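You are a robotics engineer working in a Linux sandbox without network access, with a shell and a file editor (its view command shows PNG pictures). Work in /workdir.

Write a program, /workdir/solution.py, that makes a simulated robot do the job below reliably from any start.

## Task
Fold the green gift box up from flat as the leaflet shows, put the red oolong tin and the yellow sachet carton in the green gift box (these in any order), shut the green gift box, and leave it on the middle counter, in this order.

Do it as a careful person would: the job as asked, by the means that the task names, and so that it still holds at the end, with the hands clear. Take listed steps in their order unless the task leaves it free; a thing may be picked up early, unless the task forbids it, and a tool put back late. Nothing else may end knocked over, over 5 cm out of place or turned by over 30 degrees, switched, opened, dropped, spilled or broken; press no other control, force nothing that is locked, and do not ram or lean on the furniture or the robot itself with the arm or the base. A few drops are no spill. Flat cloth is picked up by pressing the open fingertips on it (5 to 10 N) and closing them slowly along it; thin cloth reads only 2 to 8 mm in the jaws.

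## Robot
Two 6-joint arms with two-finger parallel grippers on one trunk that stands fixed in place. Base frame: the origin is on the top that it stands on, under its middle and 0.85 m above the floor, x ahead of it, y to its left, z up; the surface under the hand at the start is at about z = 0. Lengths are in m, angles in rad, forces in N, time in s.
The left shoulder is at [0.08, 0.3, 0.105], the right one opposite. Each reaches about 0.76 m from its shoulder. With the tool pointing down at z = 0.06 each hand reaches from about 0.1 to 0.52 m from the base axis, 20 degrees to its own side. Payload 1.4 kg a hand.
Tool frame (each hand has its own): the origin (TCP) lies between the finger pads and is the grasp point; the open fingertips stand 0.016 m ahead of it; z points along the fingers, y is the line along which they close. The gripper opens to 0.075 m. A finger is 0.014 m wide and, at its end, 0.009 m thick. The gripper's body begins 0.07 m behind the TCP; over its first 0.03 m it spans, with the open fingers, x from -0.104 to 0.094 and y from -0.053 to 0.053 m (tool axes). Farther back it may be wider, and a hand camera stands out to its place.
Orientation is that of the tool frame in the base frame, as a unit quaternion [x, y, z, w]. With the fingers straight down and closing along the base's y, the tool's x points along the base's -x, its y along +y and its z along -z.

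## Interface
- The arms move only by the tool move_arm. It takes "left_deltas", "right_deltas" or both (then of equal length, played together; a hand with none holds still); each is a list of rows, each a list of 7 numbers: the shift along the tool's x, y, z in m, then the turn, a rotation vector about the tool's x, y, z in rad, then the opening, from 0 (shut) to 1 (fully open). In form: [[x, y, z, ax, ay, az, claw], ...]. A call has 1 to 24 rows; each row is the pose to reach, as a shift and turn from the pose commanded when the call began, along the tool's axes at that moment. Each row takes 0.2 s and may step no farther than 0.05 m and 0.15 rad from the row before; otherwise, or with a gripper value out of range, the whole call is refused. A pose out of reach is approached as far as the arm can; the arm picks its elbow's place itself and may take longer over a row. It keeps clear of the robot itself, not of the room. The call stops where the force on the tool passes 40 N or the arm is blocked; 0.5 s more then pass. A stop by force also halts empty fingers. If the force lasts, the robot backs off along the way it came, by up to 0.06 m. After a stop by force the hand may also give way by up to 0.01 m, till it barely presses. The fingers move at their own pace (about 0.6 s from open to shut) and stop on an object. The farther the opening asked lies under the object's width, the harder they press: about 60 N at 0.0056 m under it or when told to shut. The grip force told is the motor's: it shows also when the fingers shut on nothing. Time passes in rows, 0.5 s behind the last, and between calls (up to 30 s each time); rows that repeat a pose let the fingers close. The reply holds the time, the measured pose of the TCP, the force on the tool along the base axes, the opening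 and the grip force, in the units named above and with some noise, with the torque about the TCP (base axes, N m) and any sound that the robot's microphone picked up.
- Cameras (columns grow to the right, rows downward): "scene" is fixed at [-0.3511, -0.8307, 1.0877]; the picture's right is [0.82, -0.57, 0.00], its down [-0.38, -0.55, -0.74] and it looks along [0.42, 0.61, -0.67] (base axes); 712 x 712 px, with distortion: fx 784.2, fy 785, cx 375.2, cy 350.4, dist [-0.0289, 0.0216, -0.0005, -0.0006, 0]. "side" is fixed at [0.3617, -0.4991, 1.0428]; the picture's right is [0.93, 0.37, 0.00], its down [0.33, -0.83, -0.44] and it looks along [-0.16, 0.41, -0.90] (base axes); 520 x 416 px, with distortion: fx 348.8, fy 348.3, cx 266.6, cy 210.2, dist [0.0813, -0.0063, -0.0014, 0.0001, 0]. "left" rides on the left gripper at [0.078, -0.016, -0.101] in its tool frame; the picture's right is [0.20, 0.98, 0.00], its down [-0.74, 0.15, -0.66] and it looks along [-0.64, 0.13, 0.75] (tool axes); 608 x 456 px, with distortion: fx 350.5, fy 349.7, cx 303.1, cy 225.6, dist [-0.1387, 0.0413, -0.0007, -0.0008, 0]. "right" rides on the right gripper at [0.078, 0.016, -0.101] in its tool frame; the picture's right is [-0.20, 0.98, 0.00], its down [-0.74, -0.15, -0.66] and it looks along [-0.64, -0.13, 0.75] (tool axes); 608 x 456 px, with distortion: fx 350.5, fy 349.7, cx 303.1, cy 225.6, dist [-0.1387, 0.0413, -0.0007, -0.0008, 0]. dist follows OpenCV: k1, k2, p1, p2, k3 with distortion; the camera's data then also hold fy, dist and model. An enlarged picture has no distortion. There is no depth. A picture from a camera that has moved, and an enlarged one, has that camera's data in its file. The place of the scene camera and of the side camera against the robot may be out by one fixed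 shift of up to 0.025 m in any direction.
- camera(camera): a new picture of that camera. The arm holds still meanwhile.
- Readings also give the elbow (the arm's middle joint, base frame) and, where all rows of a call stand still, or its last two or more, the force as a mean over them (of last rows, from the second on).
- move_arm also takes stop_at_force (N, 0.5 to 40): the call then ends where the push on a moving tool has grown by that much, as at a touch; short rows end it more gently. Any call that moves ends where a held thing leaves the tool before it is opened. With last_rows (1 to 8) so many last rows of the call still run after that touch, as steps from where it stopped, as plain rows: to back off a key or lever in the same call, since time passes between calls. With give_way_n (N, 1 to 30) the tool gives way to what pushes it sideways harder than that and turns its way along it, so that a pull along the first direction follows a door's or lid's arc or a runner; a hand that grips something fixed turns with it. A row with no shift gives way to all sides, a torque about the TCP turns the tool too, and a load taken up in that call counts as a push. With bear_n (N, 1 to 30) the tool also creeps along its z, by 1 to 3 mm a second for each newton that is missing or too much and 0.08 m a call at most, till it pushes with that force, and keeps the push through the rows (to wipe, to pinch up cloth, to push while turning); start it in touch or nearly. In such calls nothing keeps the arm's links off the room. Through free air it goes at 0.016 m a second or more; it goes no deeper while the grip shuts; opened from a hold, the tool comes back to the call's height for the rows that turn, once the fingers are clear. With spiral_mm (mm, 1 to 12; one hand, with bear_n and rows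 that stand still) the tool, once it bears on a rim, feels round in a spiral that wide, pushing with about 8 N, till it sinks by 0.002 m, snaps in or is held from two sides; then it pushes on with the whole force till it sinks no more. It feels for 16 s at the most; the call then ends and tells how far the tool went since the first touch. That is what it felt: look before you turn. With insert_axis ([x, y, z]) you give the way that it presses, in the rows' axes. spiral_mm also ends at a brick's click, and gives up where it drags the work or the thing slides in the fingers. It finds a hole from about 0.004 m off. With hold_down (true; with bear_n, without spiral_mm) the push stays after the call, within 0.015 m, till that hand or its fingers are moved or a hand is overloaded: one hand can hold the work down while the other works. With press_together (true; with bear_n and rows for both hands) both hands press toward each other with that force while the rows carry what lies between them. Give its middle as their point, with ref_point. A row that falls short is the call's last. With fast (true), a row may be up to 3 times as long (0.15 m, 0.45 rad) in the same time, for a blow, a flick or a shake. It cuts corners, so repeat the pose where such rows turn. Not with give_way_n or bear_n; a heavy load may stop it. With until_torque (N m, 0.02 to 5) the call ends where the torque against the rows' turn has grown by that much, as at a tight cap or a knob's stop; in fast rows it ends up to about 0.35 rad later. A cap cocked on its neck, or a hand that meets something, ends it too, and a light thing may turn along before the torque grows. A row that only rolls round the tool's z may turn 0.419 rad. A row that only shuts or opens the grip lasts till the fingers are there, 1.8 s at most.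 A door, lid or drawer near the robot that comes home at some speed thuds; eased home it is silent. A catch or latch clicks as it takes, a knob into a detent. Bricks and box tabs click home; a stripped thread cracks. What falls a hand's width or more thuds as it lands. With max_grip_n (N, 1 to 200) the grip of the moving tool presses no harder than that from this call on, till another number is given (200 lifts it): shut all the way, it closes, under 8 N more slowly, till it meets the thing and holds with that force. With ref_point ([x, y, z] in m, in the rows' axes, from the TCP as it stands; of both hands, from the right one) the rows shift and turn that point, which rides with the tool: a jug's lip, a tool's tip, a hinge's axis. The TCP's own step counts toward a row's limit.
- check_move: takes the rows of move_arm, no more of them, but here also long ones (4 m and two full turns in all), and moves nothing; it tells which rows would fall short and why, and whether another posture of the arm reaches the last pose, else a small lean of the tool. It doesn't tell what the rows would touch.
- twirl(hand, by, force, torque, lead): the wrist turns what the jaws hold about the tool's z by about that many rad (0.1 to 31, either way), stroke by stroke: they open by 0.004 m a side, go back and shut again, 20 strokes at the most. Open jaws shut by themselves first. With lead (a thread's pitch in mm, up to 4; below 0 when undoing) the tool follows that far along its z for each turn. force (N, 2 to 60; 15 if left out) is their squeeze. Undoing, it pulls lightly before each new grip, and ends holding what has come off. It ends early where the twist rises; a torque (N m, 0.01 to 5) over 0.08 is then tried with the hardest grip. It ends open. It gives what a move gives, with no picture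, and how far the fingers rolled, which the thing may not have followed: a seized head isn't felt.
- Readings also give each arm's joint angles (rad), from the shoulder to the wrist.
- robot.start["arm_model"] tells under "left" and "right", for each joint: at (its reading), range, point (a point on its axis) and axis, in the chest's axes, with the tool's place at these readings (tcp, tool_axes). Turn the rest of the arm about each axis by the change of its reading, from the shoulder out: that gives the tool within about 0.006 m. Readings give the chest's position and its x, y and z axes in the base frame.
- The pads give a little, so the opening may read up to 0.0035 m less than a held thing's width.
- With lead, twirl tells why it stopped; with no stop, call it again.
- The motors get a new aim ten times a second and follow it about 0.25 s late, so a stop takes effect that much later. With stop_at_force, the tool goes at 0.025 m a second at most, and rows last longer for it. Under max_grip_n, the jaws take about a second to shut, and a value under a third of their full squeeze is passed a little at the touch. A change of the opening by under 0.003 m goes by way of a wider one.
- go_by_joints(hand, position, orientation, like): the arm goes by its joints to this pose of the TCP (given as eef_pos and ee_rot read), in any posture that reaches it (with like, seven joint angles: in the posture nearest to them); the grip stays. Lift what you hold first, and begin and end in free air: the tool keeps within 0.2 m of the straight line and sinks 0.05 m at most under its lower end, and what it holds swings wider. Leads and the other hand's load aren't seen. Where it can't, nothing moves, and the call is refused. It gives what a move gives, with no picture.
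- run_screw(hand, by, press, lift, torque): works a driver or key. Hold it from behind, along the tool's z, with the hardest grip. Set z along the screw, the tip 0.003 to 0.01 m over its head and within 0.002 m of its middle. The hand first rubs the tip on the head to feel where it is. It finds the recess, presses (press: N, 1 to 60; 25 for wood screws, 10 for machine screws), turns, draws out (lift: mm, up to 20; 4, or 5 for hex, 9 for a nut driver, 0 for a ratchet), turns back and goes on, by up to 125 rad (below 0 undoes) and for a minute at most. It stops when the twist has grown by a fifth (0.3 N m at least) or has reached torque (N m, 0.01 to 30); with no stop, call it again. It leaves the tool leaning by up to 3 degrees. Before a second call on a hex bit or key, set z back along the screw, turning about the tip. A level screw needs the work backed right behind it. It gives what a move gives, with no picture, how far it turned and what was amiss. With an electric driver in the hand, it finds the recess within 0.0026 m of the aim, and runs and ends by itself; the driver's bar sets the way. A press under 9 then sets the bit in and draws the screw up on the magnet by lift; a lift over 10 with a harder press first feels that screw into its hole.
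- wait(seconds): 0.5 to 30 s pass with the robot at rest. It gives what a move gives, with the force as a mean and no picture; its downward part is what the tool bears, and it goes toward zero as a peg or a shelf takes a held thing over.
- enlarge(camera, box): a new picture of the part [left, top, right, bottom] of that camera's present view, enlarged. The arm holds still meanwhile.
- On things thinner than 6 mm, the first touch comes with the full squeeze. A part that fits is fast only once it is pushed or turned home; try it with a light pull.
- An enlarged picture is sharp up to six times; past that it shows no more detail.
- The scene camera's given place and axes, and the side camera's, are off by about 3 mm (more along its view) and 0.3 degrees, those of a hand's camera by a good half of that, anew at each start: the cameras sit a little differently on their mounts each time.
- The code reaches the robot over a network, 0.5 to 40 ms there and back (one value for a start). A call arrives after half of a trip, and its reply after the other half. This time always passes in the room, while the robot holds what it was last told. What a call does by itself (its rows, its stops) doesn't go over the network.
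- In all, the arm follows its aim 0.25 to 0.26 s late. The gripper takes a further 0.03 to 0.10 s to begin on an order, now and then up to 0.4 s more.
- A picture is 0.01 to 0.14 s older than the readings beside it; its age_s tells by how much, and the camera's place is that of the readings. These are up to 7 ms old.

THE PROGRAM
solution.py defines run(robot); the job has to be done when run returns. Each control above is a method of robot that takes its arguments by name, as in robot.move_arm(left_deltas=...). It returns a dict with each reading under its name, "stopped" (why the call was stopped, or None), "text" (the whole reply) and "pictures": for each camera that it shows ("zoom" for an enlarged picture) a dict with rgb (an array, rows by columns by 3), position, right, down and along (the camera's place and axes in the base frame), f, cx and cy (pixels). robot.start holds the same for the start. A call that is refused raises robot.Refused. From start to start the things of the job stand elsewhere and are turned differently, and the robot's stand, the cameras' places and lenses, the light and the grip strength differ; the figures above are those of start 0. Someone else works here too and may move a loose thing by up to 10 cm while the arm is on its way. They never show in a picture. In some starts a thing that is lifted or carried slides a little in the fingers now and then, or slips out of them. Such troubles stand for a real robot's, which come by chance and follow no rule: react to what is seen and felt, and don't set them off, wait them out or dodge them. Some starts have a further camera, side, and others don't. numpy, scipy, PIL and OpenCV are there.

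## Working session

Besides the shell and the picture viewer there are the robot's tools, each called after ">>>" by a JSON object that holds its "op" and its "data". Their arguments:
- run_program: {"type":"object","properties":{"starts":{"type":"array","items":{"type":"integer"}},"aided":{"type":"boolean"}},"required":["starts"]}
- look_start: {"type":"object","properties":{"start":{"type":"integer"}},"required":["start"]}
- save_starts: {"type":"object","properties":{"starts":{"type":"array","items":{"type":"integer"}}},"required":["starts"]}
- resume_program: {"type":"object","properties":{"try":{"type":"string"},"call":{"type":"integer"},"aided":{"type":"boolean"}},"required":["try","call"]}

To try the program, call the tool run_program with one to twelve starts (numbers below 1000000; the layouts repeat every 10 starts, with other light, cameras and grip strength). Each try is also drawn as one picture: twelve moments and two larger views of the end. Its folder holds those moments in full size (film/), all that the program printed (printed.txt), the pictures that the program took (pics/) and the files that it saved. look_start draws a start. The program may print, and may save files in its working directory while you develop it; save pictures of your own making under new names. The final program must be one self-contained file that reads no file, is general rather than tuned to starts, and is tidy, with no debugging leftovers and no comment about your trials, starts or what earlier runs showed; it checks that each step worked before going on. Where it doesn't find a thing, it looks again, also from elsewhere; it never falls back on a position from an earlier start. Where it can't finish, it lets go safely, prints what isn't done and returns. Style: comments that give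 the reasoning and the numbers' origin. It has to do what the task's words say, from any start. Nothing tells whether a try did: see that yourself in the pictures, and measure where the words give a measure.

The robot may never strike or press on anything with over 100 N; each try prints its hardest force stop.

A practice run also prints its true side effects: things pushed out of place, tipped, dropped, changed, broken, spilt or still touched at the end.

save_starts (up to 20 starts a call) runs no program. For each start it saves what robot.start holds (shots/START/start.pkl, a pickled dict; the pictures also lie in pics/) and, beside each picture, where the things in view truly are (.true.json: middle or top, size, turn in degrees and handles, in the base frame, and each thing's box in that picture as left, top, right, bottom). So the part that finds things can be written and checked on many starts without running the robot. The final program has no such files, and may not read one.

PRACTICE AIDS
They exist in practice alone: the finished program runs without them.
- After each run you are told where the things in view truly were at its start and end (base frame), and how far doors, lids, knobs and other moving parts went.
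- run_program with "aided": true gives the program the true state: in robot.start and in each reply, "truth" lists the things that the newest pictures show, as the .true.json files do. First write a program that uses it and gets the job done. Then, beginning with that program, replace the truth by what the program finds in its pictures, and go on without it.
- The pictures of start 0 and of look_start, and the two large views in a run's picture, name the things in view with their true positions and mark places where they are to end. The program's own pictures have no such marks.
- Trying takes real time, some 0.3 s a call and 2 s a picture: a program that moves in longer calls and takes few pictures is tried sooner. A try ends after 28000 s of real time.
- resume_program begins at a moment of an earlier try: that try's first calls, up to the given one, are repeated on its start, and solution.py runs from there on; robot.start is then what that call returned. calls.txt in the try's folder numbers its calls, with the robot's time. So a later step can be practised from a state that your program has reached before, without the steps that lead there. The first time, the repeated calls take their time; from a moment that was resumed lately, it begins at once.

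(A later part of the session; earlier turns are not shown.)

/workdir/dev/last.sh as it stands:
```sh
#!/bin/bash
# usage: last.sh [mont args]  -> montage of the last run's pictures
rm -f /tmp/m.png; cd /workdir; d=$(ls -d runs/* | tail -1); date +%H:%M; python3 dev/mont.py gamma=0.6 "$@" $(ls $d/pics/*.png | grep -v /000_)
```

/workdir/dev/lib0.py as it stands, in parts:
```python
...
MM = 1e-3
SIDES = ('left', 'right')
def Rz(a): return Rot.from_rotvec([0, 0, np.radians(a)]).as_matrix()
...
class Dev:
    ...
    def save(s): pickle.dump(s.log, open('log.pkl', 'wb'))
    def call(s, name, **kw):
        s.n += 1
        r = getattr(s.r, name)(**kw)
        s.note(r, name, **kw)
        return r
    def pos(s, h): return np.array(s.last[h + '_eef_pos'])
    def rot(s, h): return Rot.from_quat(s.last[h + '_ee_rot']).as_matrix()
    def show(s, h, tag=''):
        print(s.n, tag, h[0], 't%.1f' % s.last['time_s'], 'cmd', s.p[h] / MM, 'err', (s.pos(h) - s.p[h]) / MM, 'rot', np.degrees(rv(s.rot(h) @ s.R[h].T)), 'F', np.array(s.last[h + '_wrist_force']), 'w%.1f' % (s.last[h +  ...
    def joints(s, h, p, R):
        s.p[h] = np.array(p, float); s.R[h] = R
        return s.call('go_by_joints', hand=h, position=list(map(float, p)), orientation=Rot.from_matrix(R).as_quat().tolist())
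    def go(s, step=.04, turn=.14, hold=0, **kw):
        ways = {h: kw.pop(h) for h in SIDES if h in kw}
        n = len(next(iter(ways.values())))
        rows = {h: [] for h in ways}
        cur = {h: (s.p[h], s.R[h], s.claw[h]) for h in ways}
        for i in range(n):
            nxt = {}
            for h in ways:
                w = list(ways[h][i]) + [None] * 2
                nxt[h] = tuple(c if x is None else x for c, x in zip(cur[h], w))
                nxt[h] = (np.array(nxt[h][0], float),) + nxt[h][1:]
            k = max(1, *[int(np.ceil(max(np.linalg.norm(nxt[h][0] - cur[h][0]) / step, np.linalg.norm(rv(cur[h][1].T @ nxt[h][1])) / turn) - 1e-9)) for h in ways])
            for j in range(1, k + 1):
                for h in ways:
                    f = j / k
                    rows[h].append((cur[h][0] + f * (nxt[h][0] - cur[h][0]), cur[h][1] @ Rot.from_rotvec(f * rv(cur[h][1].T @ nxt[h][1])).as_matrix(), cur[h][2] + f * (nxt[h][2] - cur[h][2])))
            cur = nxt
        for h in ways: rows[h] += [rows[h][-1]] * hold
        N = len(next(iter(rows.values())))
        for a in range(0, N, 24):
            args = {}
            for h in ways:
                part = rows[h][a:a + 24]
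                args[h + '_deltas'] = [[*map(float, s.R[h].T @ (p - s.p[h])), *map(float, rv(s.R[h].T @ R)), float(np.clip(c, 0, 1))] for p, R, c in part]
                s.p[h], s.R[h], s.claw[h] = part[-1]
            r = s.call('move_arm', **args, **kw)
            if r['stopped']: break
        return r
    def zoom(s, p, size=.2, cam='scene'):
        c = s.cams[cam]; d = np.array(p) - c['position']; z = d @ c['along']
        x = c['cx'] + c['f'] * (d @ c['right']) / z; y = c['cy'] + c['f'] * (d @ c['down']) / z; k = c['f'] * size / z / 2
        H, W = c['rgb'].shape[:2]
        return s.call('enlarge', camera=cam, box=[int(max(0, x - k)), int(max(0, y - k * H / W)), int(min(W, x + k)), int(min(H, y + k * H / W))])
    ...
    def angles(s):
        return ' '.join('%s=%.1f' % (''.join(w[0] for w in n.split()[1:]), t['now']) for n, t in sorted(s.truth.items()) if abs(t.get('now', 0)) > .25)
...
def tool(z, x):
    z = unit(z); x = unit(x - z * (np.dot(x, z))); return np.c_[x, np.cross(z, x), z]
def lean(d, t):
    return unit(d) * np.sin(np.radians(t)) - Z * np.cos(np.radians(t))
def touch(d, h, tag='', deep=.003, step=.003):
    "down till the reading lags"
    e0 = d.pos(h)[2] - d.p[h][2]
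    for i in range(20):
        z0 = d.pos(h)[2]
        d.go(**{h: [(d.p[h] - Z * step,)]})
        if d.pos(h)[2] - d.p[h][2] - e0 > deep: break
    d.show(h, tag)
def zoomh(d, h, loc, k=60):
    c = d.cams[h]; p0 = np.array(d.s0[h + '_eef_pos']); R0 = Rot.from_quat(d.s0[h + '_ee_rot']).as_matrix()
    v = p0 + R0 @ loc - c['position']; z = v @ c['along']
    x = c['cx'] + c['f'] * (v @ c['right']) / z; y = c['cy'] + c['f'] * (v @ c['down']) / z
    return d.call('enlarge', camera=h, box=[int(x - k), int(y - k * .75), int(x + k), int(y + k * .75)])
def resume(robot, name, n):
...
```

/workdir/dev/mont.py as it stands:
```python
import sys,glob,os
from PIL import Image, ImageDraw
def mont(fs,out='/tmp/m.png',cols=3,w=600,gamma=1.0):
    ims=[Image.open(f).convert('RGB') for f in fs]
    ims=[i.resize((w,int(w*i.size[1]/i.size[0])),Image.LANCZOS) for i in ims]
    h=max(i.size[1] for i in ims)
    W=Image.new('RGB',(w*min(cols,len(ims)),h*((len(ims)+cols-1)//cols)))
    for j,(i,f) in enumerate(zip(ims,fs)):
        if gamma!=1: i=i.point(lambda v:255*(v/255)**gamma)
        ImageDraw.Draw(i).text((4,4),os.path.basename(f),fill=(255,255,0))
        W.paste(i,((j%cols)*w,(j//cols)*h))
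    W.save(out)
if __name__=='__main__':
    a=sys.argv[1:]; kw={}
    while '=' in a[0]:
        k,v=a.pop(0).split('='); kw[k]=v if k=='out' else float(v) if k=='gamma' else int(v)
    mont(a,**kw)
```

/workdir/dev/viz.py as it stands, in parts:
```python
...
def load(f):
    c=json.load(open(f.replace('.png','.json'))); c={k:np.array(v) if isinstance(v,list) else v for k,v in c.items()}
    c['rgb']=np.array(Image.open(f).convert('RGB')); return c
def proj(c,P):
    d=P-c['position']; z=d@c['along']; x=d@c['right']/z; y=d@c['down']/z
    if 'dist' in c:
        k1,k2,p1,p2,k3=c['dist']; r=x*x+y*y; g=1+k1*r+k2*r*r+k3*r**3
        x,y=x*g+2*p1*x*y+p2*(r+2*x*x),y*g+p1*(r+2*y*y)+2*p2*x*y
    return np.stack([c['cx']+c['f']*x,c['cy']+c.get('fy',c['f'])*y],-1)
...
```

View /tmp/m.png

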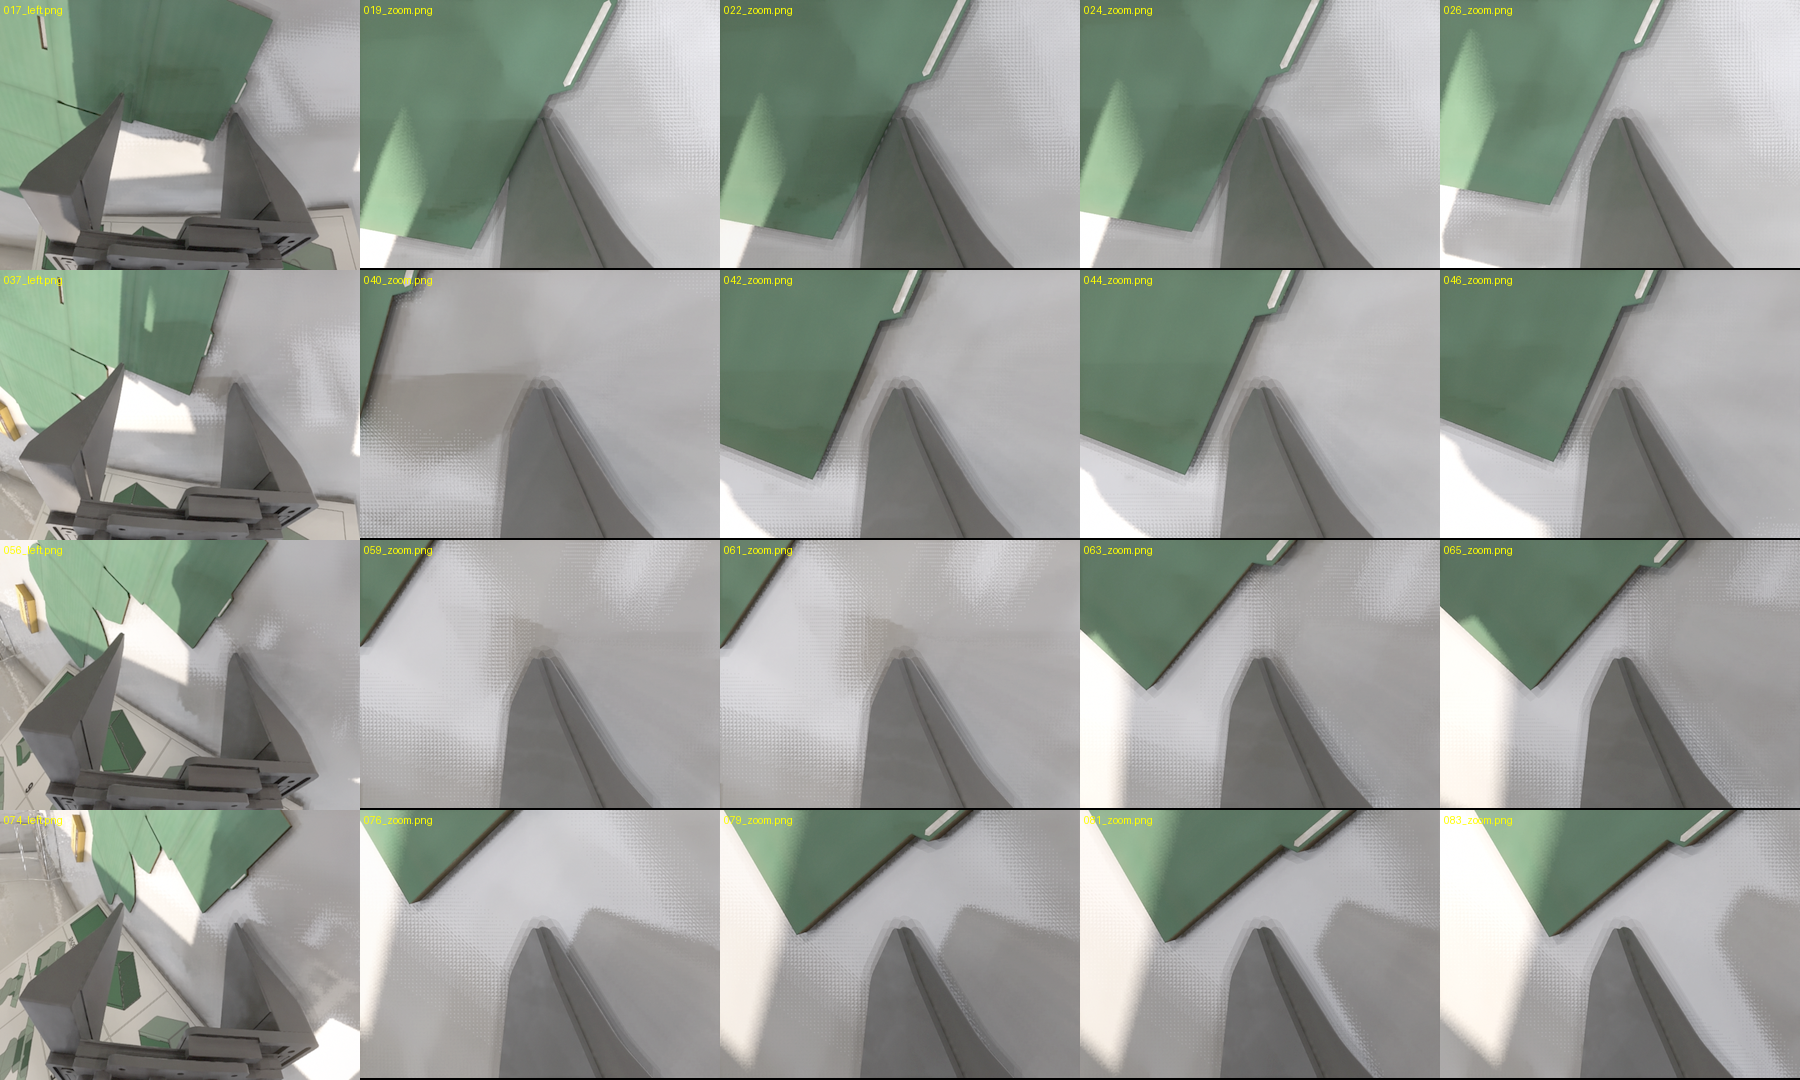

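```bash
cd /workdir/dev; cat > fit0.py <<'E'
from viz import *
from scipy.optimize import least_squares
half=[(-112.5,0+11),(-112.5,80.5),(-109.7,81),(-108,103),(-93.5,127.3),(-58.5,127.3),(-54.5,123),(-54.5,83),(-52,83),(-52,145.8),(-48.5,145.8),(-45,209.5),(-10,209.5),(-8,212.5),
(8,212.5),(10,209.5),(45,209.5),(48.5,145.8),(52,145.8),(52,83),(54.5,83),(54.5,123),(58.5,127.3),(93.5,127.3),(108,103),(109.7,81),(112.5,80.5),(112.5,72.5),(114,72.5),(118,87),(127,100),(140,112),(155.5,122.5),(185.5,122.5),(204,72.5),(212,72.5),(212,67),(246,67),(256,64),(263,57),(266,47)]
OUT=np.array(half+[(u,-v) for u,v in half[::-1]],float)
def samples(step=4):
    P=[];N=[]
    for a,b in zip(OUT,np.roll(OUT,-1,0)):
        L=np.linalg.norm(b-a)
        if L<8 or (a[0]==b[0]==-112.5 and abs(a[1])<20 and abs(b[1])<20): continue
        t=(b-a)/L
        for s in np.arange(2,L-1.9,step):
            p=a+t*s
            if 51<abs(p[0])<55 and abs(p[1])<131: continue
            P.append([*p,3]);N.append([-t[1],t[0],0])
    return np.array(P)*1e-3,np.array(N)
def moved(c,x,piv):
    R=Rot.from_rotvec(x[3:]).as_matrix(); c=dict(c)
    for k in ('right','down','along'): c[k]=R@c[k]
    c['position']=piv+R@(c['position']-piv)+x[:3]; return c
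def fit(c,o,yaw,piv):
    B=Rot.from_rotvec([0,0,yaw]).as_matrix(); P,N=samples(); P=P@B.T+o; N=N@B.T
    f=c['rgb'].astype(np.float32)+4; g=np.log(f[...,1])-.5*np.log(f[...,0]*f[...,2]); g=np.clip(g/.25,0,1); ch=f[...,1]-.5*(f[...,0]+f[...,2])
    x=np.zeros(6); H,W=g.shape
    for k in (40,25,12,6,4,4):
        cc=moved(c,x,piv); uv=proj(cc,P); T=np.cross(N,[0,0,1]); t=proj(cc,P+T*1e-3)-uv; n=np.c_[-t[:,1],t[:,0]]; n/=np.linalg.norm(n,axis=1)[:,None]
        n*=np.sign(np.sum(n*(proj(cc,P+N*1e-3)-uv),1))[:,None]
        d=P-cc['position']; ok=(d@cc['along']>.55*np.linalg.norm(d,axis=1))&(uv>6).all(1)&(uv<[W-6,H-6]).all(1)
        s=np.arange(-k-3,k+3.1,.5); Q=(uv[:,None]+s[None,:,None]*n[:,None]).astype(np.float32)
        G=cv2.remap(g,Q[...,0],Q[...,1],1,borderMode=cv2.BORDER_REPLICATE); C=cv2.remap(ch,Q[...,0],Q[...,1],1,borderMode=cv2.BORDER_REPLICATE)
        sc=G[:,:-10]-G[:,10:]; i=np.argmax((C[:,3:-7]-C[:,7:-3])*(sc>.5)-abs(s[5:-5])*.02,1); ok&=sc[np.arange(len(i)),i]>.5
        tg=uv+s[5:-5][i][:,None]*n
        res=lambda x:np.r_[np.sum((proj(moved(c,x,piv),P[ok])-tg[ok])*n[ok],1),x[:3]/.01,x[3:]/.1]
        r=least_squares(res,x,loss='cauchy',f_scale=max(.7,k/6),x_scale=[.001]*3+[.005]*3); x=r.x
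    return moved(c,x,piv),x,np.median(abs(r.fun)),ok.sum(),uv
if __name__=='__main__':
    np.set_printoptions(precision=2,suppress=True)
    D='../runs/010_start1/'; L=pickle.load(open(D+'log.pkl','rb')); ims=[]
    fs=sorted(f for f in glob.glob(D+'pics/*_left.png') if '/000' not in f); j=0
    for i,e in enumerate(L):
        if e['what']!='camera': continue
        c=load(fs[j]); j+=1; r=L[i-1]; p=np.array(r['left_eef_pos']); R=Rot.from_quat(r['left_ee_rot']).as_matrix()
        b=[t for x in L[:i+1] for t in x['truth'] if t['name']=='green gift box'][-1]
        tip=p+R@[0,-np.sign(R[2,1])*.038,.016]
        cc,x,m,n,uv=fit(c,np.array([*b['centre'][:2],0]),np.radians(b['yaw']+90),tip)
        print(tip*1e3,'shift',x[:3]*1e3,'rot',np.degrees(x[3:]),m,n,'true z',(tip[2]+x[2])*1e3)
        im=c['rgb'].copy()
        for q in uv:
            if abs(q).max()<2000: cv2.circle(im,tuple(map(int,q)),1,(255,0,0),-1)
        for y in (-1,1):
            for xx in (-.006,.006): cv2.circle(im,tuple(map(int,proj(c,p+R@[xx,y*.0375,.016]))),2,(255,255,0),-1)
        ims.append(im)
    Image.fromarray(np.vstack([np.hstack(ims[:2]),np.hstack(ims[2:])])).save('/tmp/m.png')
E
python3 fit0.py
```

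```text
[281.98 213.9    0.71] shift [-3.86  2.68  0.19] rot [ 0.17 -0.89  3.18] 0.15528748811465184 51 true z 0.8986215640818436
[292.92 229.52   3.04] shift [-2.64  1.67  0.66] rot [ 0.76 -0.94  2.61] 0.07439215544272451 74 true z 3.7000073681145267
[292.97 229.34   4.79] shift [-2.41  2.57  0.43] rot [0.76 0.07 2.23] 0.051603635863574096 159 true z 5.224763929160527
[290.76 228.53   6.8 ] shift [-2.99  1.38 -0.64] rot [0.56 0.71 1.4 ] 0.13829409021961883 153 true z 6.164654140205894
```

View /tmp/m.png

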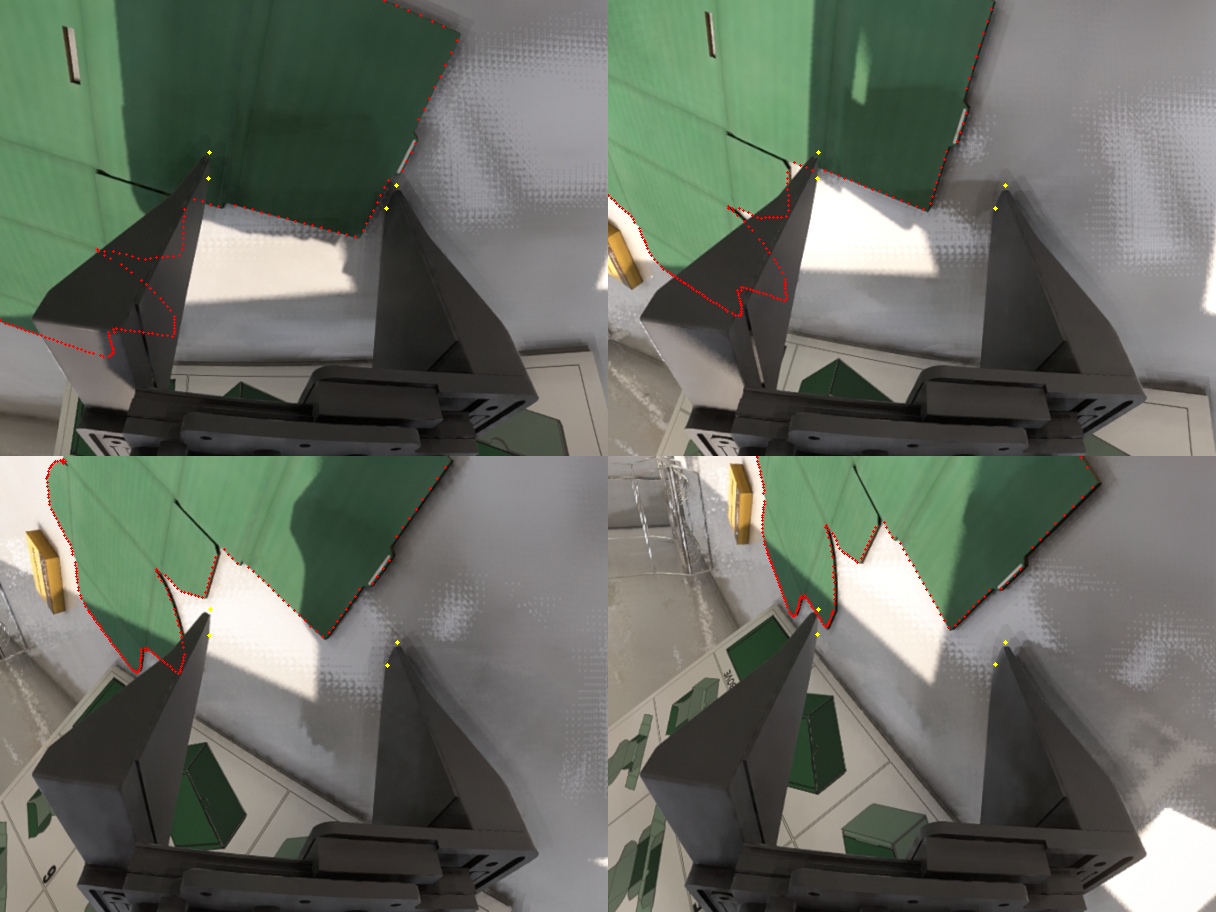

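```bash
cd /workdir/dev; python3 - <<'E'
s=open('lib0.py').read()
s=s.replace("""            if r['stopped']: break
""","""            if r['stopped']:
                print('STOP', s.n, r['stopped'][:110])
                for h in SIDES: s.p[h], s.R[h] = s.pos(h), s.rot(h)
                break
""")
open('lib0.py','w').write(s)
E
cat > e3.py <<'E'
def run(robot):
    d = resume(robot, '008', 3)
    try:
        r = d.go(right=[(d.p['right'],)], hold=5, bear_n=10, hold_down=True); d.show('right'); print(r['text'][-300:])
        b = d.truth['B']; a = b['yaw'] + 90; B = Rz(a); o = np.array(b['centre']); o[2] = 0
        W = lambda u, v, z=0: o + B @ np.array([u, v, z]) * MM
        U, V = B[:, 0], B[:, 1]
        R = tool(-Z, -U); tip = np.array([0, -np.sign(R[:, 1] @ V) * .008, .016])
        P = lambda *x: (W(*x) - R @ tip, R, 0)
        d.joints('left', *P(25, 215, 60)[:2])
        d.go(left=[P(25, 213, 20), P(25, 213, 7)], hold=2); touch(d, 'left', 'table', .0015, .002)
        z = ((d.pos('left') + d.rot('left') @ tip)[2]) / MM; print('tip z', z)
        d.call('camera', camera='left')
        d.go(left=[P(25, 194, z - 1)], step=.005); d.show('left', 'pre'); d.show('right'); zoomh(d, 'left', tip, 70)
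        for th in (1, 3, 6, 10, 20, 30, 45, 60):
            c, s = np.cos(np.radians(th)), np.sin(np.radians(th))
            d.go(left=[P(25, 83 + 126 * c - 15, z + 126 * s)], step=.005); d.show('left', th); zoomh(d, 'left', tip, 140); print(d.angles(), d.truth['B']['centre'])
        d.show('right')
    finally:
        d.save()
E
cat > b.sh <<'E'
#!/bin/bash
cd /workdir/dev; cat lib0.py kin.py $1 > /tmp/keep.py; sed "s/d = resume(robot, .*/d = Dev(robot)/" /tmp/keep.py > ../solution.py;  python3 dry.py ${2:-1} 2>&1 | grep -E '!!!|Err' | head; cp /tmp/keep.py ../solution.py
E
chmod +x b.sh; ./b.sh e3.py
```

```text
(no output)
```

>>> {"op": "resume_program", "data": {"try": "008_start1", "call": 3, "aided": true}}

```text
start 1: the program ran to its end; ended at 24 s after 27 calls; force stops 0; side effects: gift box is still touched; picture: runs/011_start1/film.png
truly, at the start (base frame, m): green gift box middle [0.147, 0.045, 0.002], turned -122.0 degrees; red oolong tin middle [0.187, 0.395, 0.009], turned -172.0 degrees; green gift box inside top [0.15, 0.043, 0.003], turned -122.0 degrees; yellow sachet carton middle [0.318, -0.242, 0.009], turned 147.0 degrees; middle counter top [0.23, 0.02, 0.0], turned -90.0 degrees; green gift box tuck flap middle [0.349, -0.082, 0.002], turned to -0.0 degrees (shut 90.0, open 0.0); green gift box right lid wing middle [0.234, -0.121, 0.002], turned to 0.0 degrees (shut 90.0, open 0.0); green gift box left inner wall middle [0.243, 0.198, 0.002], turned to -0.0 degrees (shut 90.0, open 0.0); green gift box lid middle [0.285, -0.042, 0.002], turned to -0.0 degrees (shut 90.0, open 0.0); green gift box left wall top middle [0.226, 0.17, 0.002], turned to -0.0 degrees (shut 90.0, open 0.0); green gift box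 left front ear middle [0.133, 0.175, 0.002], turned to -0.0 degrees (shut 90.0, open 0.0); green gift box left outer wall middle [0.208, 0.141, 0.002], turned to -0.0 degrees (shut 90.0, open 0.0); green gift box right back ear middle [0.161, -0.085, 0.002], turned to 0.0 degrees (shut 90.0, open 0.0); green gift box left lid wing middle [0.335, 0.038, 0.002], turned to 0.0 degrees (shut 90.0, open 0.0); green gift box back wall middle [0.217, 0.001, 0.002], turned to -0.0 degrees (shut 90.0, open 0.0); green gift box left back ear middle [0.27, 0.089, 0.002], turned to 0.0 degrees (shut 90.0, open 0.0)
truly, at the end (base frame, m): green gift box middle [0.146, 0.043, 0.002], turned -122.0 degrees; red oolong tin middle [0.187, 0.395, 0.009], turned -172.0 degrees; green gift box inside top [0.15, 0.041, 0.003], turned -122.0 degrees; yellow sachet carton middle [0.318, -0.242, 0.009], turned 147.0 degrees; middle counter top [0.23, 0.02, 0.0], turned -90.0 degrees; green gift box back wall middle [0.216, -0.001, 0.002], turned to 0.0 degrees (shut 90.0, open 0.0); green gift box right outer wall middle [0.085, -0.053, 0.002], turned to 0.2 degrees (shut 90.0, open 0.0); green gift box right back ear middle [0.16, -0.086, 0.002], turned to 0.0 degrees (shut 90.0, open 0.0); green gift box front wall middle [0.078, 0.087, 0.002], turned to 0.1 degrees (shut 90.0, open 0.0); green gift box right wall top middle [0.067, -0.082, 0.002], turned to -0.0 degrees (shut 90.0, open 0.0); green gift box left wall top middle [0.226, 0.168, 0.007], turned to 6.3 degrees (shut 90.0, open 0.0); green gift box right front ear middle [0.024, 0.0, 0.002], turned to 0.0 degrees (shut 90.0, open 0.0); green gift box left inner wall middle [0.243, 0.195, 0.013], turned to -1.6 degrees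 (shut 90.0, open 0.0); green gift box left outer wall middle [0.207, 0.139, 0.004], turned to 4.6 degrees (shut 90.0, open 0.0); green gift box left back ear middle [0.269, 0.087, 0.002], turned to 0.0 degrees (shut 90.0, open 0.0); green gift box right inner wall middle [0.05, -0.109, 0.002], turned to -0.0 degrees (shut 90.0, open 0.0)
truly, parts that move: green gift box tuck flap turns from 90 (shut) to 0 (open) degrees: -0 at the start, -0 to -0 on the way, -0 at the end; green gift box right lid wing turns from 90 (shut) to 0 (open) degrees: 0 at the start, 0 to 0 on the way, 0 at the end; green gift box left inner wall turns from 90 (shut) to 0 (open) degrees: -0 at the start, -1.6 to 14.5 on the way, -1.6 at the end; green gift box lid turns from 90 (shut) to 0 (open) degrees: -0 at the start, -0 to -0 on the way, -0 at the end; green gift box left wall top turns from 90 (shut) to 0 (open) degrees: -0 at the start, -0 to 27.3 on the way, 6.3 at the end; green gift box left front ear turns from 90 (shut) to 0 (open) degrees: -0 at the start, -0 to -0 on the way, 0 at the end; green gift box left outer wall turns from 90 (shut) to 0 (open) degrees: -0 at the start, -0 to 24.4 on the way, 4.6 at the end; green gift box right back ear turns from 90 (shut) to 0 (open) degrees: 0 at the start, 0 to 0 on the way, 0 at the end
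4  r t5.3 cmd [131.1  19.6  24. ] err [-1.7 -1.3  0. ] rot [0.2 0.4 0. ] F [-1.2 -3.3 10.2] w0.1 
1
right_finger_force: 39.2
right_joint angles: [1.337, 0.429, 0.0, 1.707, 1.004, 1.564, 0.113]
right_elbow: [0.0885, -0.1735, 0.3436]
right joints allow a turn about the tool's z of: [1.92, -2.269]
chest position: [-0.0, 0.0001, 0.1049]
chest axes: [[1.0, 0.0, 0.0], [0.0, 1.0, 0.0], [0.0, 0.0, 1.0]]
11 table l t11.9 cmd [285.3 219.2  13. ] err [-0.4  0.6  3. ] rot [-0.3  0.2 -0. ] F [ 0.8 -0.1 10.1] w0.2 
tip z 0.050878907519903704
13 pre l t13.3 cmd [275.2 203.1  15.1] err [ 7.3 11.5  1.7] rot [ 3.1 -1.7 -1.9] F [5.4 3.8 2.8] w0.2 
13  r t13.3 cmd [131.1  19.6  24. ] err [-1.3 -1.4 -0.1] rot [0.2 0.4 0. ] F [-0.3  0.6 11.6] w0.1 
15 1 l t14.1 cmd [275.2 203.   18.2] err [ 7.2 11.2 -0.4] rot [ 3.2 -1.8 -1.6] F [ 0.5  4.9 -2.6] w0.2 
 [0.147, 0.045, 0.002]
17 3 l t14.9 cmd [275.2 202.9  22.6] err [ 7.5 10.8 -0.1] rot [ 3.2 -1.6 -1.5] F [ 3.4  4.  -3.6] w0.2 
liw=0.8 low=1.4 lwt=0.9 [0.147, 0.045, 0.002]
19 6 l t15.9 cmd [274.9 202.5  29.2] err [ 7.2 11.4 -0.7] rot [ 3.1 -1.8 -1.2] F [ 3.1  3.7 -3.2] w0.2 
liw=1.9 low=2.9 lwt=2.2 [0.147, 0.045, 0.002]
21 10 l t16.9 cmd [274.2 201.4  37.9] err [ 7.3 11.2 -1.3] rot [ 3.1 -1.8 -1.4] F [ 2.6  4.6 -3.3] w0.2 
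liw=4.1 low=4.4 lwt=4.5 [0.147, 0.044, 0.002]
23 20 l t18.5 cmd [271.2 196.6  59.1] err [ 6.9 10.2 -1. ] rot [ 2.7 -2.  -1.1] F [ 2.9  2.6 -1.7] w0.2 
liw=9.1 low=9.5 lwt=9.8 [0.146, 0.043, 0.002]
25 30 l t20.1 cmd [266.3 188.7  79.1] err [ 6.9  8.9 -0.4] rot [ 2.2 -1.6 -1.1] F [ 1.8  3.3 -2.2] w0.2 
liw=13.1 low=16.2 lwt=14.1 [0.146, 0.043, 0.002]
27 45 l t22.1 cmd [255.7 171.8 105.1] err [ 5.   6.7 -1.8] rot [ 1.7 -1.2 -1.1] F [ 2.4  3.  -1.7] w0.2 
liw=14.5 low=24.4 lwt=27.3 [0.146, 0.043, 0.002]
29 60 l t24.1 cmd [241.9 149.6 125.2] err [ 2.8  0.1 -0.7] rot [-0.2 -0.7 -0.6] F [-3.1  3.5 -2.7] w0.2 
liw=-1.6 low=4.6 lwt=6.3 [0.146, 0.043, 0.002]
30  r t24.1 cmd [131.1  19.6  24. ] err [-1.7 -2.3 -0.1] rot [-0.1  0.3  0. ] F [ 0.2 -1.6 11.5] w0.1
```

```bash
cd /workdir; dev/last.sh cols=5 w=360; head -n 12 runs/011*/printed.txt
```

```text
09:03
4  r t5.3 cmd [131.1  19.6  24. ] err [-1.7 -1.3  0. ] rot [0.2 0.4 0. ] F [-1.2 -3.3 10.2] w0.1 
1
right_finger_force: 39.2
right_joint angles: [1.337, 0.429, 0.0, 1.707, 1.004, 1.564, 0.113]
right_elbow: [0.0885, -0.1735, 0.3436]
right joints allow a turn about the tool's z of: [1.92, -2.269]
chest position: [-0.0, 0.0001, 0.1049]
chest axes: [[1.0, 0.0, 0.0], [0.0, 1.0, 0.0], [0.0, 0.0, 1.0]]
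11 table l t11.9 cmd [285.3 219.2  13. ] err [-0.4  0.6  3. ] rot [-0.3  0.2 -0. ] F [ 0.8 -0.1 10.1] w0.2 
tip z 0.050878907519903704
13 pre l t13.3 cmd [275.2 203.1  15.1] err [ 7.3 11.5  1.7] rot [ 3.1 -1.7 -1.9] F [5.4 3.8 2.8] w0.2 
13  r t13.3 cmd [131.1  19.6  24. ] err [-1.3 -1.4 -0.1] rot [0.2 0.4 0. ] F [-0.3  0.6 11.6] w0.1 
```

View /tmp/m.png

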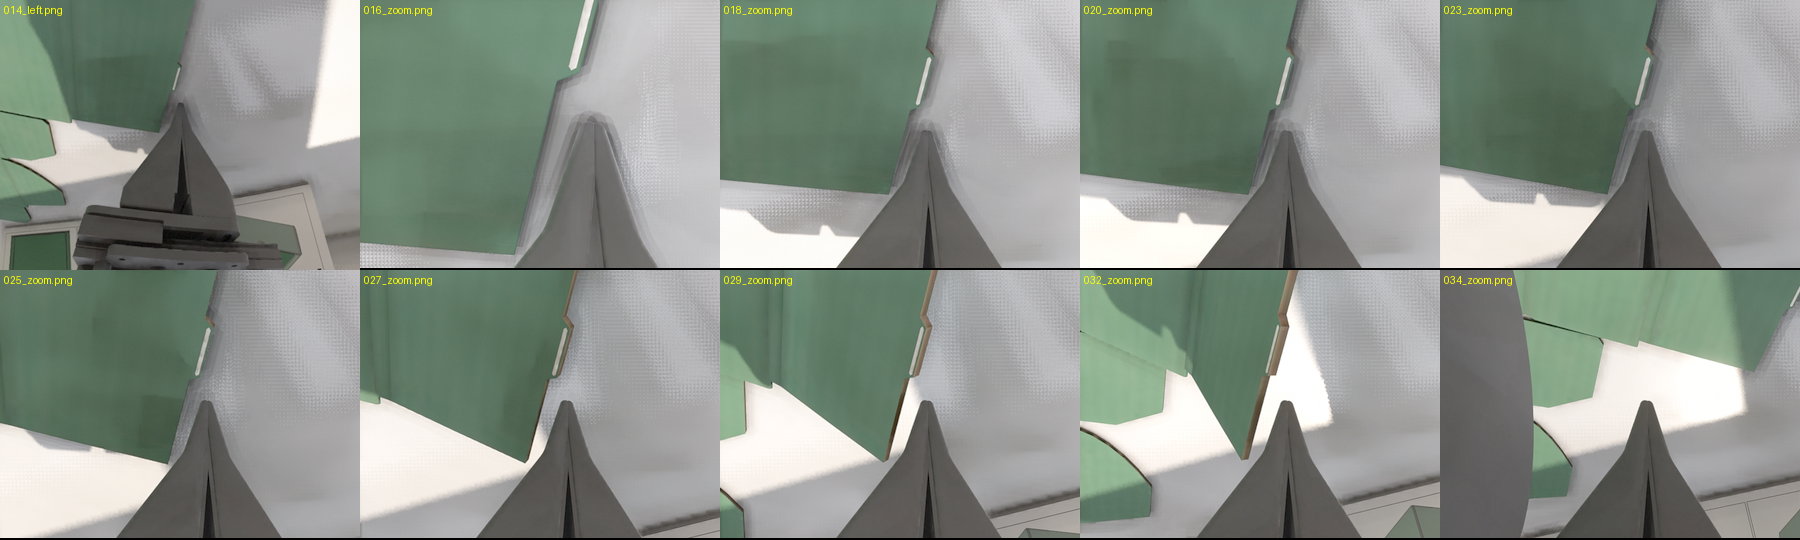

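```bash
cd /workdir
cd dev; MUJOCO_GL=osmesa python3 -c "import mujoco; m=mujoco.MjModel.from_xml_string('<mujoco/>'); mujoco.Renderer(m)" 2>&1 | tail -1;  MUJOCO_GL=egl python3 -c "import mujoco; m=mujoco.MjModel.from_xml_string('<mujoco/>'); mujoco.Renderer(m)" 2>&1 | tail -1
cat > e4.py <<'E'
def run(robot):
    d = Dev(robot)
    try:
        b = d.truth['B']; a = b['yaw'] + 90; B = Rz(a); o = np.array(b['centre']); o[2] = 0
        W = lambda u, v, z=0: o + B @ np.array([u, v, z]) * MM
        U, V = B[:, 0], B[:, 1]
        Rh = tool(lean([.4, 1, 0], 28), -np.array([.4, 1, 0])); H = lambda *x: (W(*x) - Rh @ [0, 0, .016], Rh, 0)
        d.joints('right', *H(20, -55, 100)[:2]); d.go(right=[H(20, -55, 10)], hold=2)
        d.go(right=[(d.p['right'],)], hold=5, bear_n=10, hold_down=True); d.show('right')
        R = tool(-Z, -U); tip = np.array([0, -np.sign(R[:, 1] @ V) * .008, .016])
        def P(u, v, z, t=0):
            R = tool(lean(-V, t), -U); return (W(u, v, z) - R @ tip, R, 0)
        d.joints('left', *P(25, 215, 60)[:2])
        d.go(left=[P(25, 213, 20), P(25, 213, 7)], hold=2); touch(d, 'left', 'table', .0015, .002)
        def rep(tag):
            d.zoom(W(0, 100, 40), .25, 'side'); print(d.n, tag, d.angles(), d.truth['B']['centre'], [l for l in d.last['text'].split('\n') if 'sound' in l or 'click' in l])
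        d.go(left=[P(25, 194, -1)], step=.005)
        d.go(left=[P(25, 194, 5), P(25, 191, 25), P(25, 180, 50), P(25, 160, 72), P(25, 135, 85), P(25, 110, 90)], step=.008); rep('lift')
        d.go(left=[P(25, 215, 90), P(15, 200, 15, 20)]); rep('free')
        d.go(left=[P(15, 140, 15, 20), P(15, 100, 35, 25), P(15, 85, 45, 25)], step=.015); rep('push90')
        d.go(left=[P(15, 130, 45, 25)]); rep('free')
        d.call('wait', seconds=20); rep('20s')
        d.go(left=[P(15, 66, 45, 25)], step=.015); rep('push110')
        d.go(left=[P(15, 130, 45, 25)]); rep('free')
        d.call('wait', seconds=20); rep('20s')
    finally:
        d.save()
E
./b.sh e4.py
```

```text
AttributeError: 'NoneType' object has no attribute 'glGetError'
AttributeError: 'NoneType' object has no attribute 'eglQueryString'
```

>>> {"op": "run_program", "data": {"starts": [1], "aided": true}}

```text
start 1: the program ran to its end; ended at 66 s after 27 calls; force stops 1, the hardest at 40 N; side effects: gift box is still touched; picture: runs/012_start1/film.png
truly, at the start (base frame, m): green gift box middle [0.147, 0.045, 0.002], turned -122.0 degrees; red oolong tin middle [0.187, 0.395, 0.009], turned -172.0 degrees; green gift box inside top [0.15, 0.043, 0.003], turned -122.0 degrees; yellow sachet carton middle [0.318, -0.242, 0.009], turned 147.0 degrees; middle counter top [0.23, 0.02, 0.0], turned -90.0 degrees; green gift box tuck flap middle [0.349, -0.082, 0.002], turned to -0.0 degrees (shut 90.0, open 0.0); green gift box right lid wing middle [0.234, -0.121, 0.002], turned to 0.0 degrees (shut 90.0, open 0.0); green gift box left inner wall middle [0.243, 0.198, 0.002], turned to -0.0 degrees (shut 90.0, open 0.0); green gift box lid middle [0.285,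 -0.042, 0.002], turned to -0.0 degrees (shut 90.0, open 0.0); green gift box left wall top middle [0.226, 0.17, 0.002], turned to -0.0 degrees (shut 90.0, open 0.0); green gift box left front ear middle [0.133, 0.175, 0.002], turned to -0.0 degrees (shut 90.0, open 0.0); green gift box left outer wall middle [0.208, 0.141, 0.002], turned to -0.0 degrees (shut 90.0, open 0.0); green gift box right back ear middle [0.161, -0.085, 0.002], turned to 0.0 degrees (shut 90.0, open 0.0); green gift box left lid wing middle [0.335, 0.038, 0.002], turned to 0.0 degrees (shut 90.0, open 0.0); green gift box back wall middle [0.217, 0.001, 0.002], turned to -0.0 degrees (shut 90.0, open 0.0); green gift box left back ear middle [0.27, 0.089, 0.002], turned to 0.0 degrees (shut 90.0, open 0.0)
truly, at the end (base frame, m): green gift box middle [0.148, 0.046, 0.002], turned -122.0 degrees; red oolong tin middle [0.187, 0.395, 0.009], turned -172.0 degrees; green gift box inside top [0.151, 0.044, 0.003], turned -122.0 degrees; yellow sachet carton middle [0.318, -0.242, 0.009], turned 147.0 degrees; middle counter top [0.23, 0.02, 0.0], turned -90.0 degrees; green gift box right back ear middle [0.161, -0.084, 0.002], turned to 0.2 degrees (shut 90.0, open 0.0); green gift box right outer wall middle [0.087, -0.051, 0.002], turned to 0.2 degrees (shut 90.0, open 0.0); green gift box left wall top middle [0.226, 0.171, 0.002], turned to 14.7 degrees (shut 90.0, open 0.0); green gift box left inner wall middle [0.243, 0.198, 0.01], turned to -1.5 degrees (shut 90.0, open 0.0); green gift box left outer wall middle [0.208, 0.142, 0.002], turned to -0.2 degrees (shut 90.0, open 0.0); green gift box right wall top middle [0.069, -0.079, 0.002], turned to -0.0 degrees (shut 90.0, open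 0.0); green gift box back wall middle [0.217, 0.002, 0.002], turned to 0.0 degrees (shut 90.0, open 0.0); green gift box left back ear middle [0.27, 0.09, 0.002], turned to -0.0 degrees (shut 90.0, open 0.0); green gift box right inner wall middle [0.051, -0.107, 0.002], turned to -0.0 degrees (shut 90.0, open 0.0); green gift box left front ear middle [0.134, 0.175, 0.002], turned to -0.0 degrees (shut 90.0, open 0.0); green gift box right front ear middle [0.025, 0.002, 0.002], turned to 0.1 degrees (shut 90.0, open 0.0)
truly, parts that move: green gift box tuck flap turns from 90 (shut) to 0 (open) degrees: -0 at the start, -0 to -0 on the way, -0 at the end; green gift box right lid wing turns from 90 (shut) to 0 (open) degrees: 0 at the start, 0 to 0 on the way, 0 at the end; green gift box left inner wall turns from 90 (shut) to 0 (open) degrees: -0 at the start, -3 to -0 on the way, -1.5 at the end; green gift box lid turns from 90 (shut) to 0 (open) degrees: -0 at the start, -0 to -0 on the way, -0 at the end; green gift box left wall top turns from 90 (shut) to 0 (open) degrees: -0 at the start, -0 to 18.9 on the way, 14.7 at the end; green gift box left front ear turns from 90 (shut) to 0 (open) degrees: -0 at the start, -0 to -0 on the way, -0 at the end; green gift box left outer wall turns from 90 (shut) to 0 (open) degrees: -0 at the start, -0.3 to -0 on the way, -0.2 at the end; green gift box right back ear turns from 90 (shut) to 0 (open) degrees: 0 at the start, 0 to 0.2 on the way, 0.2 at the end
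STOP 2 stopped in row 5 (right hand): the force on the tool passed its limit at 40 N (the readings are from after the
3  r t4.9 cmd [127.3 -33.6  29.3] err [ 0.1 -0.5 -1.2] rot [-0.2  0.1  0. ] F [-0.8  0.  12.9] w0.0 
10 table l t11.5 cmd [285.3 219.2  13. ] err [-0.3  0.   2.9] rot [-0.2  0.3 -0.2] F [ 4.8 -1.1  9.7] w0.1 
13 lift liw=-1.5 lwt=18.9 [0.147, 0.045, 0.002] []
15 free liw=-2.9 low=-0.3 lwt=10.9 [0.147, 0.045, 0.002] []
17 push90 liw=-1.6 lwt=14.7 [0.147, 0.045, 0.002] []
19 free liw=-1.6 lwt=14.7 [0.147, 0.045, 0.002] []
21 20s liw=-1.6 lwt=14.7 [0.147, 0.046, 0.002] []
23 push110 liw=-1.6 lwt=14.7 [0.147, 0.046, 0.002] []
25 free liw=-1.6 lwt=14.7 [0.147, 0.046, 0.002] []
27 20s liw=-1.5 lwt=14.7 [0.148, 0.046, 0.002] []
```

```bash
cd /workdir; dev/last.sh cols=4 w=400
```

```text
09:11
```

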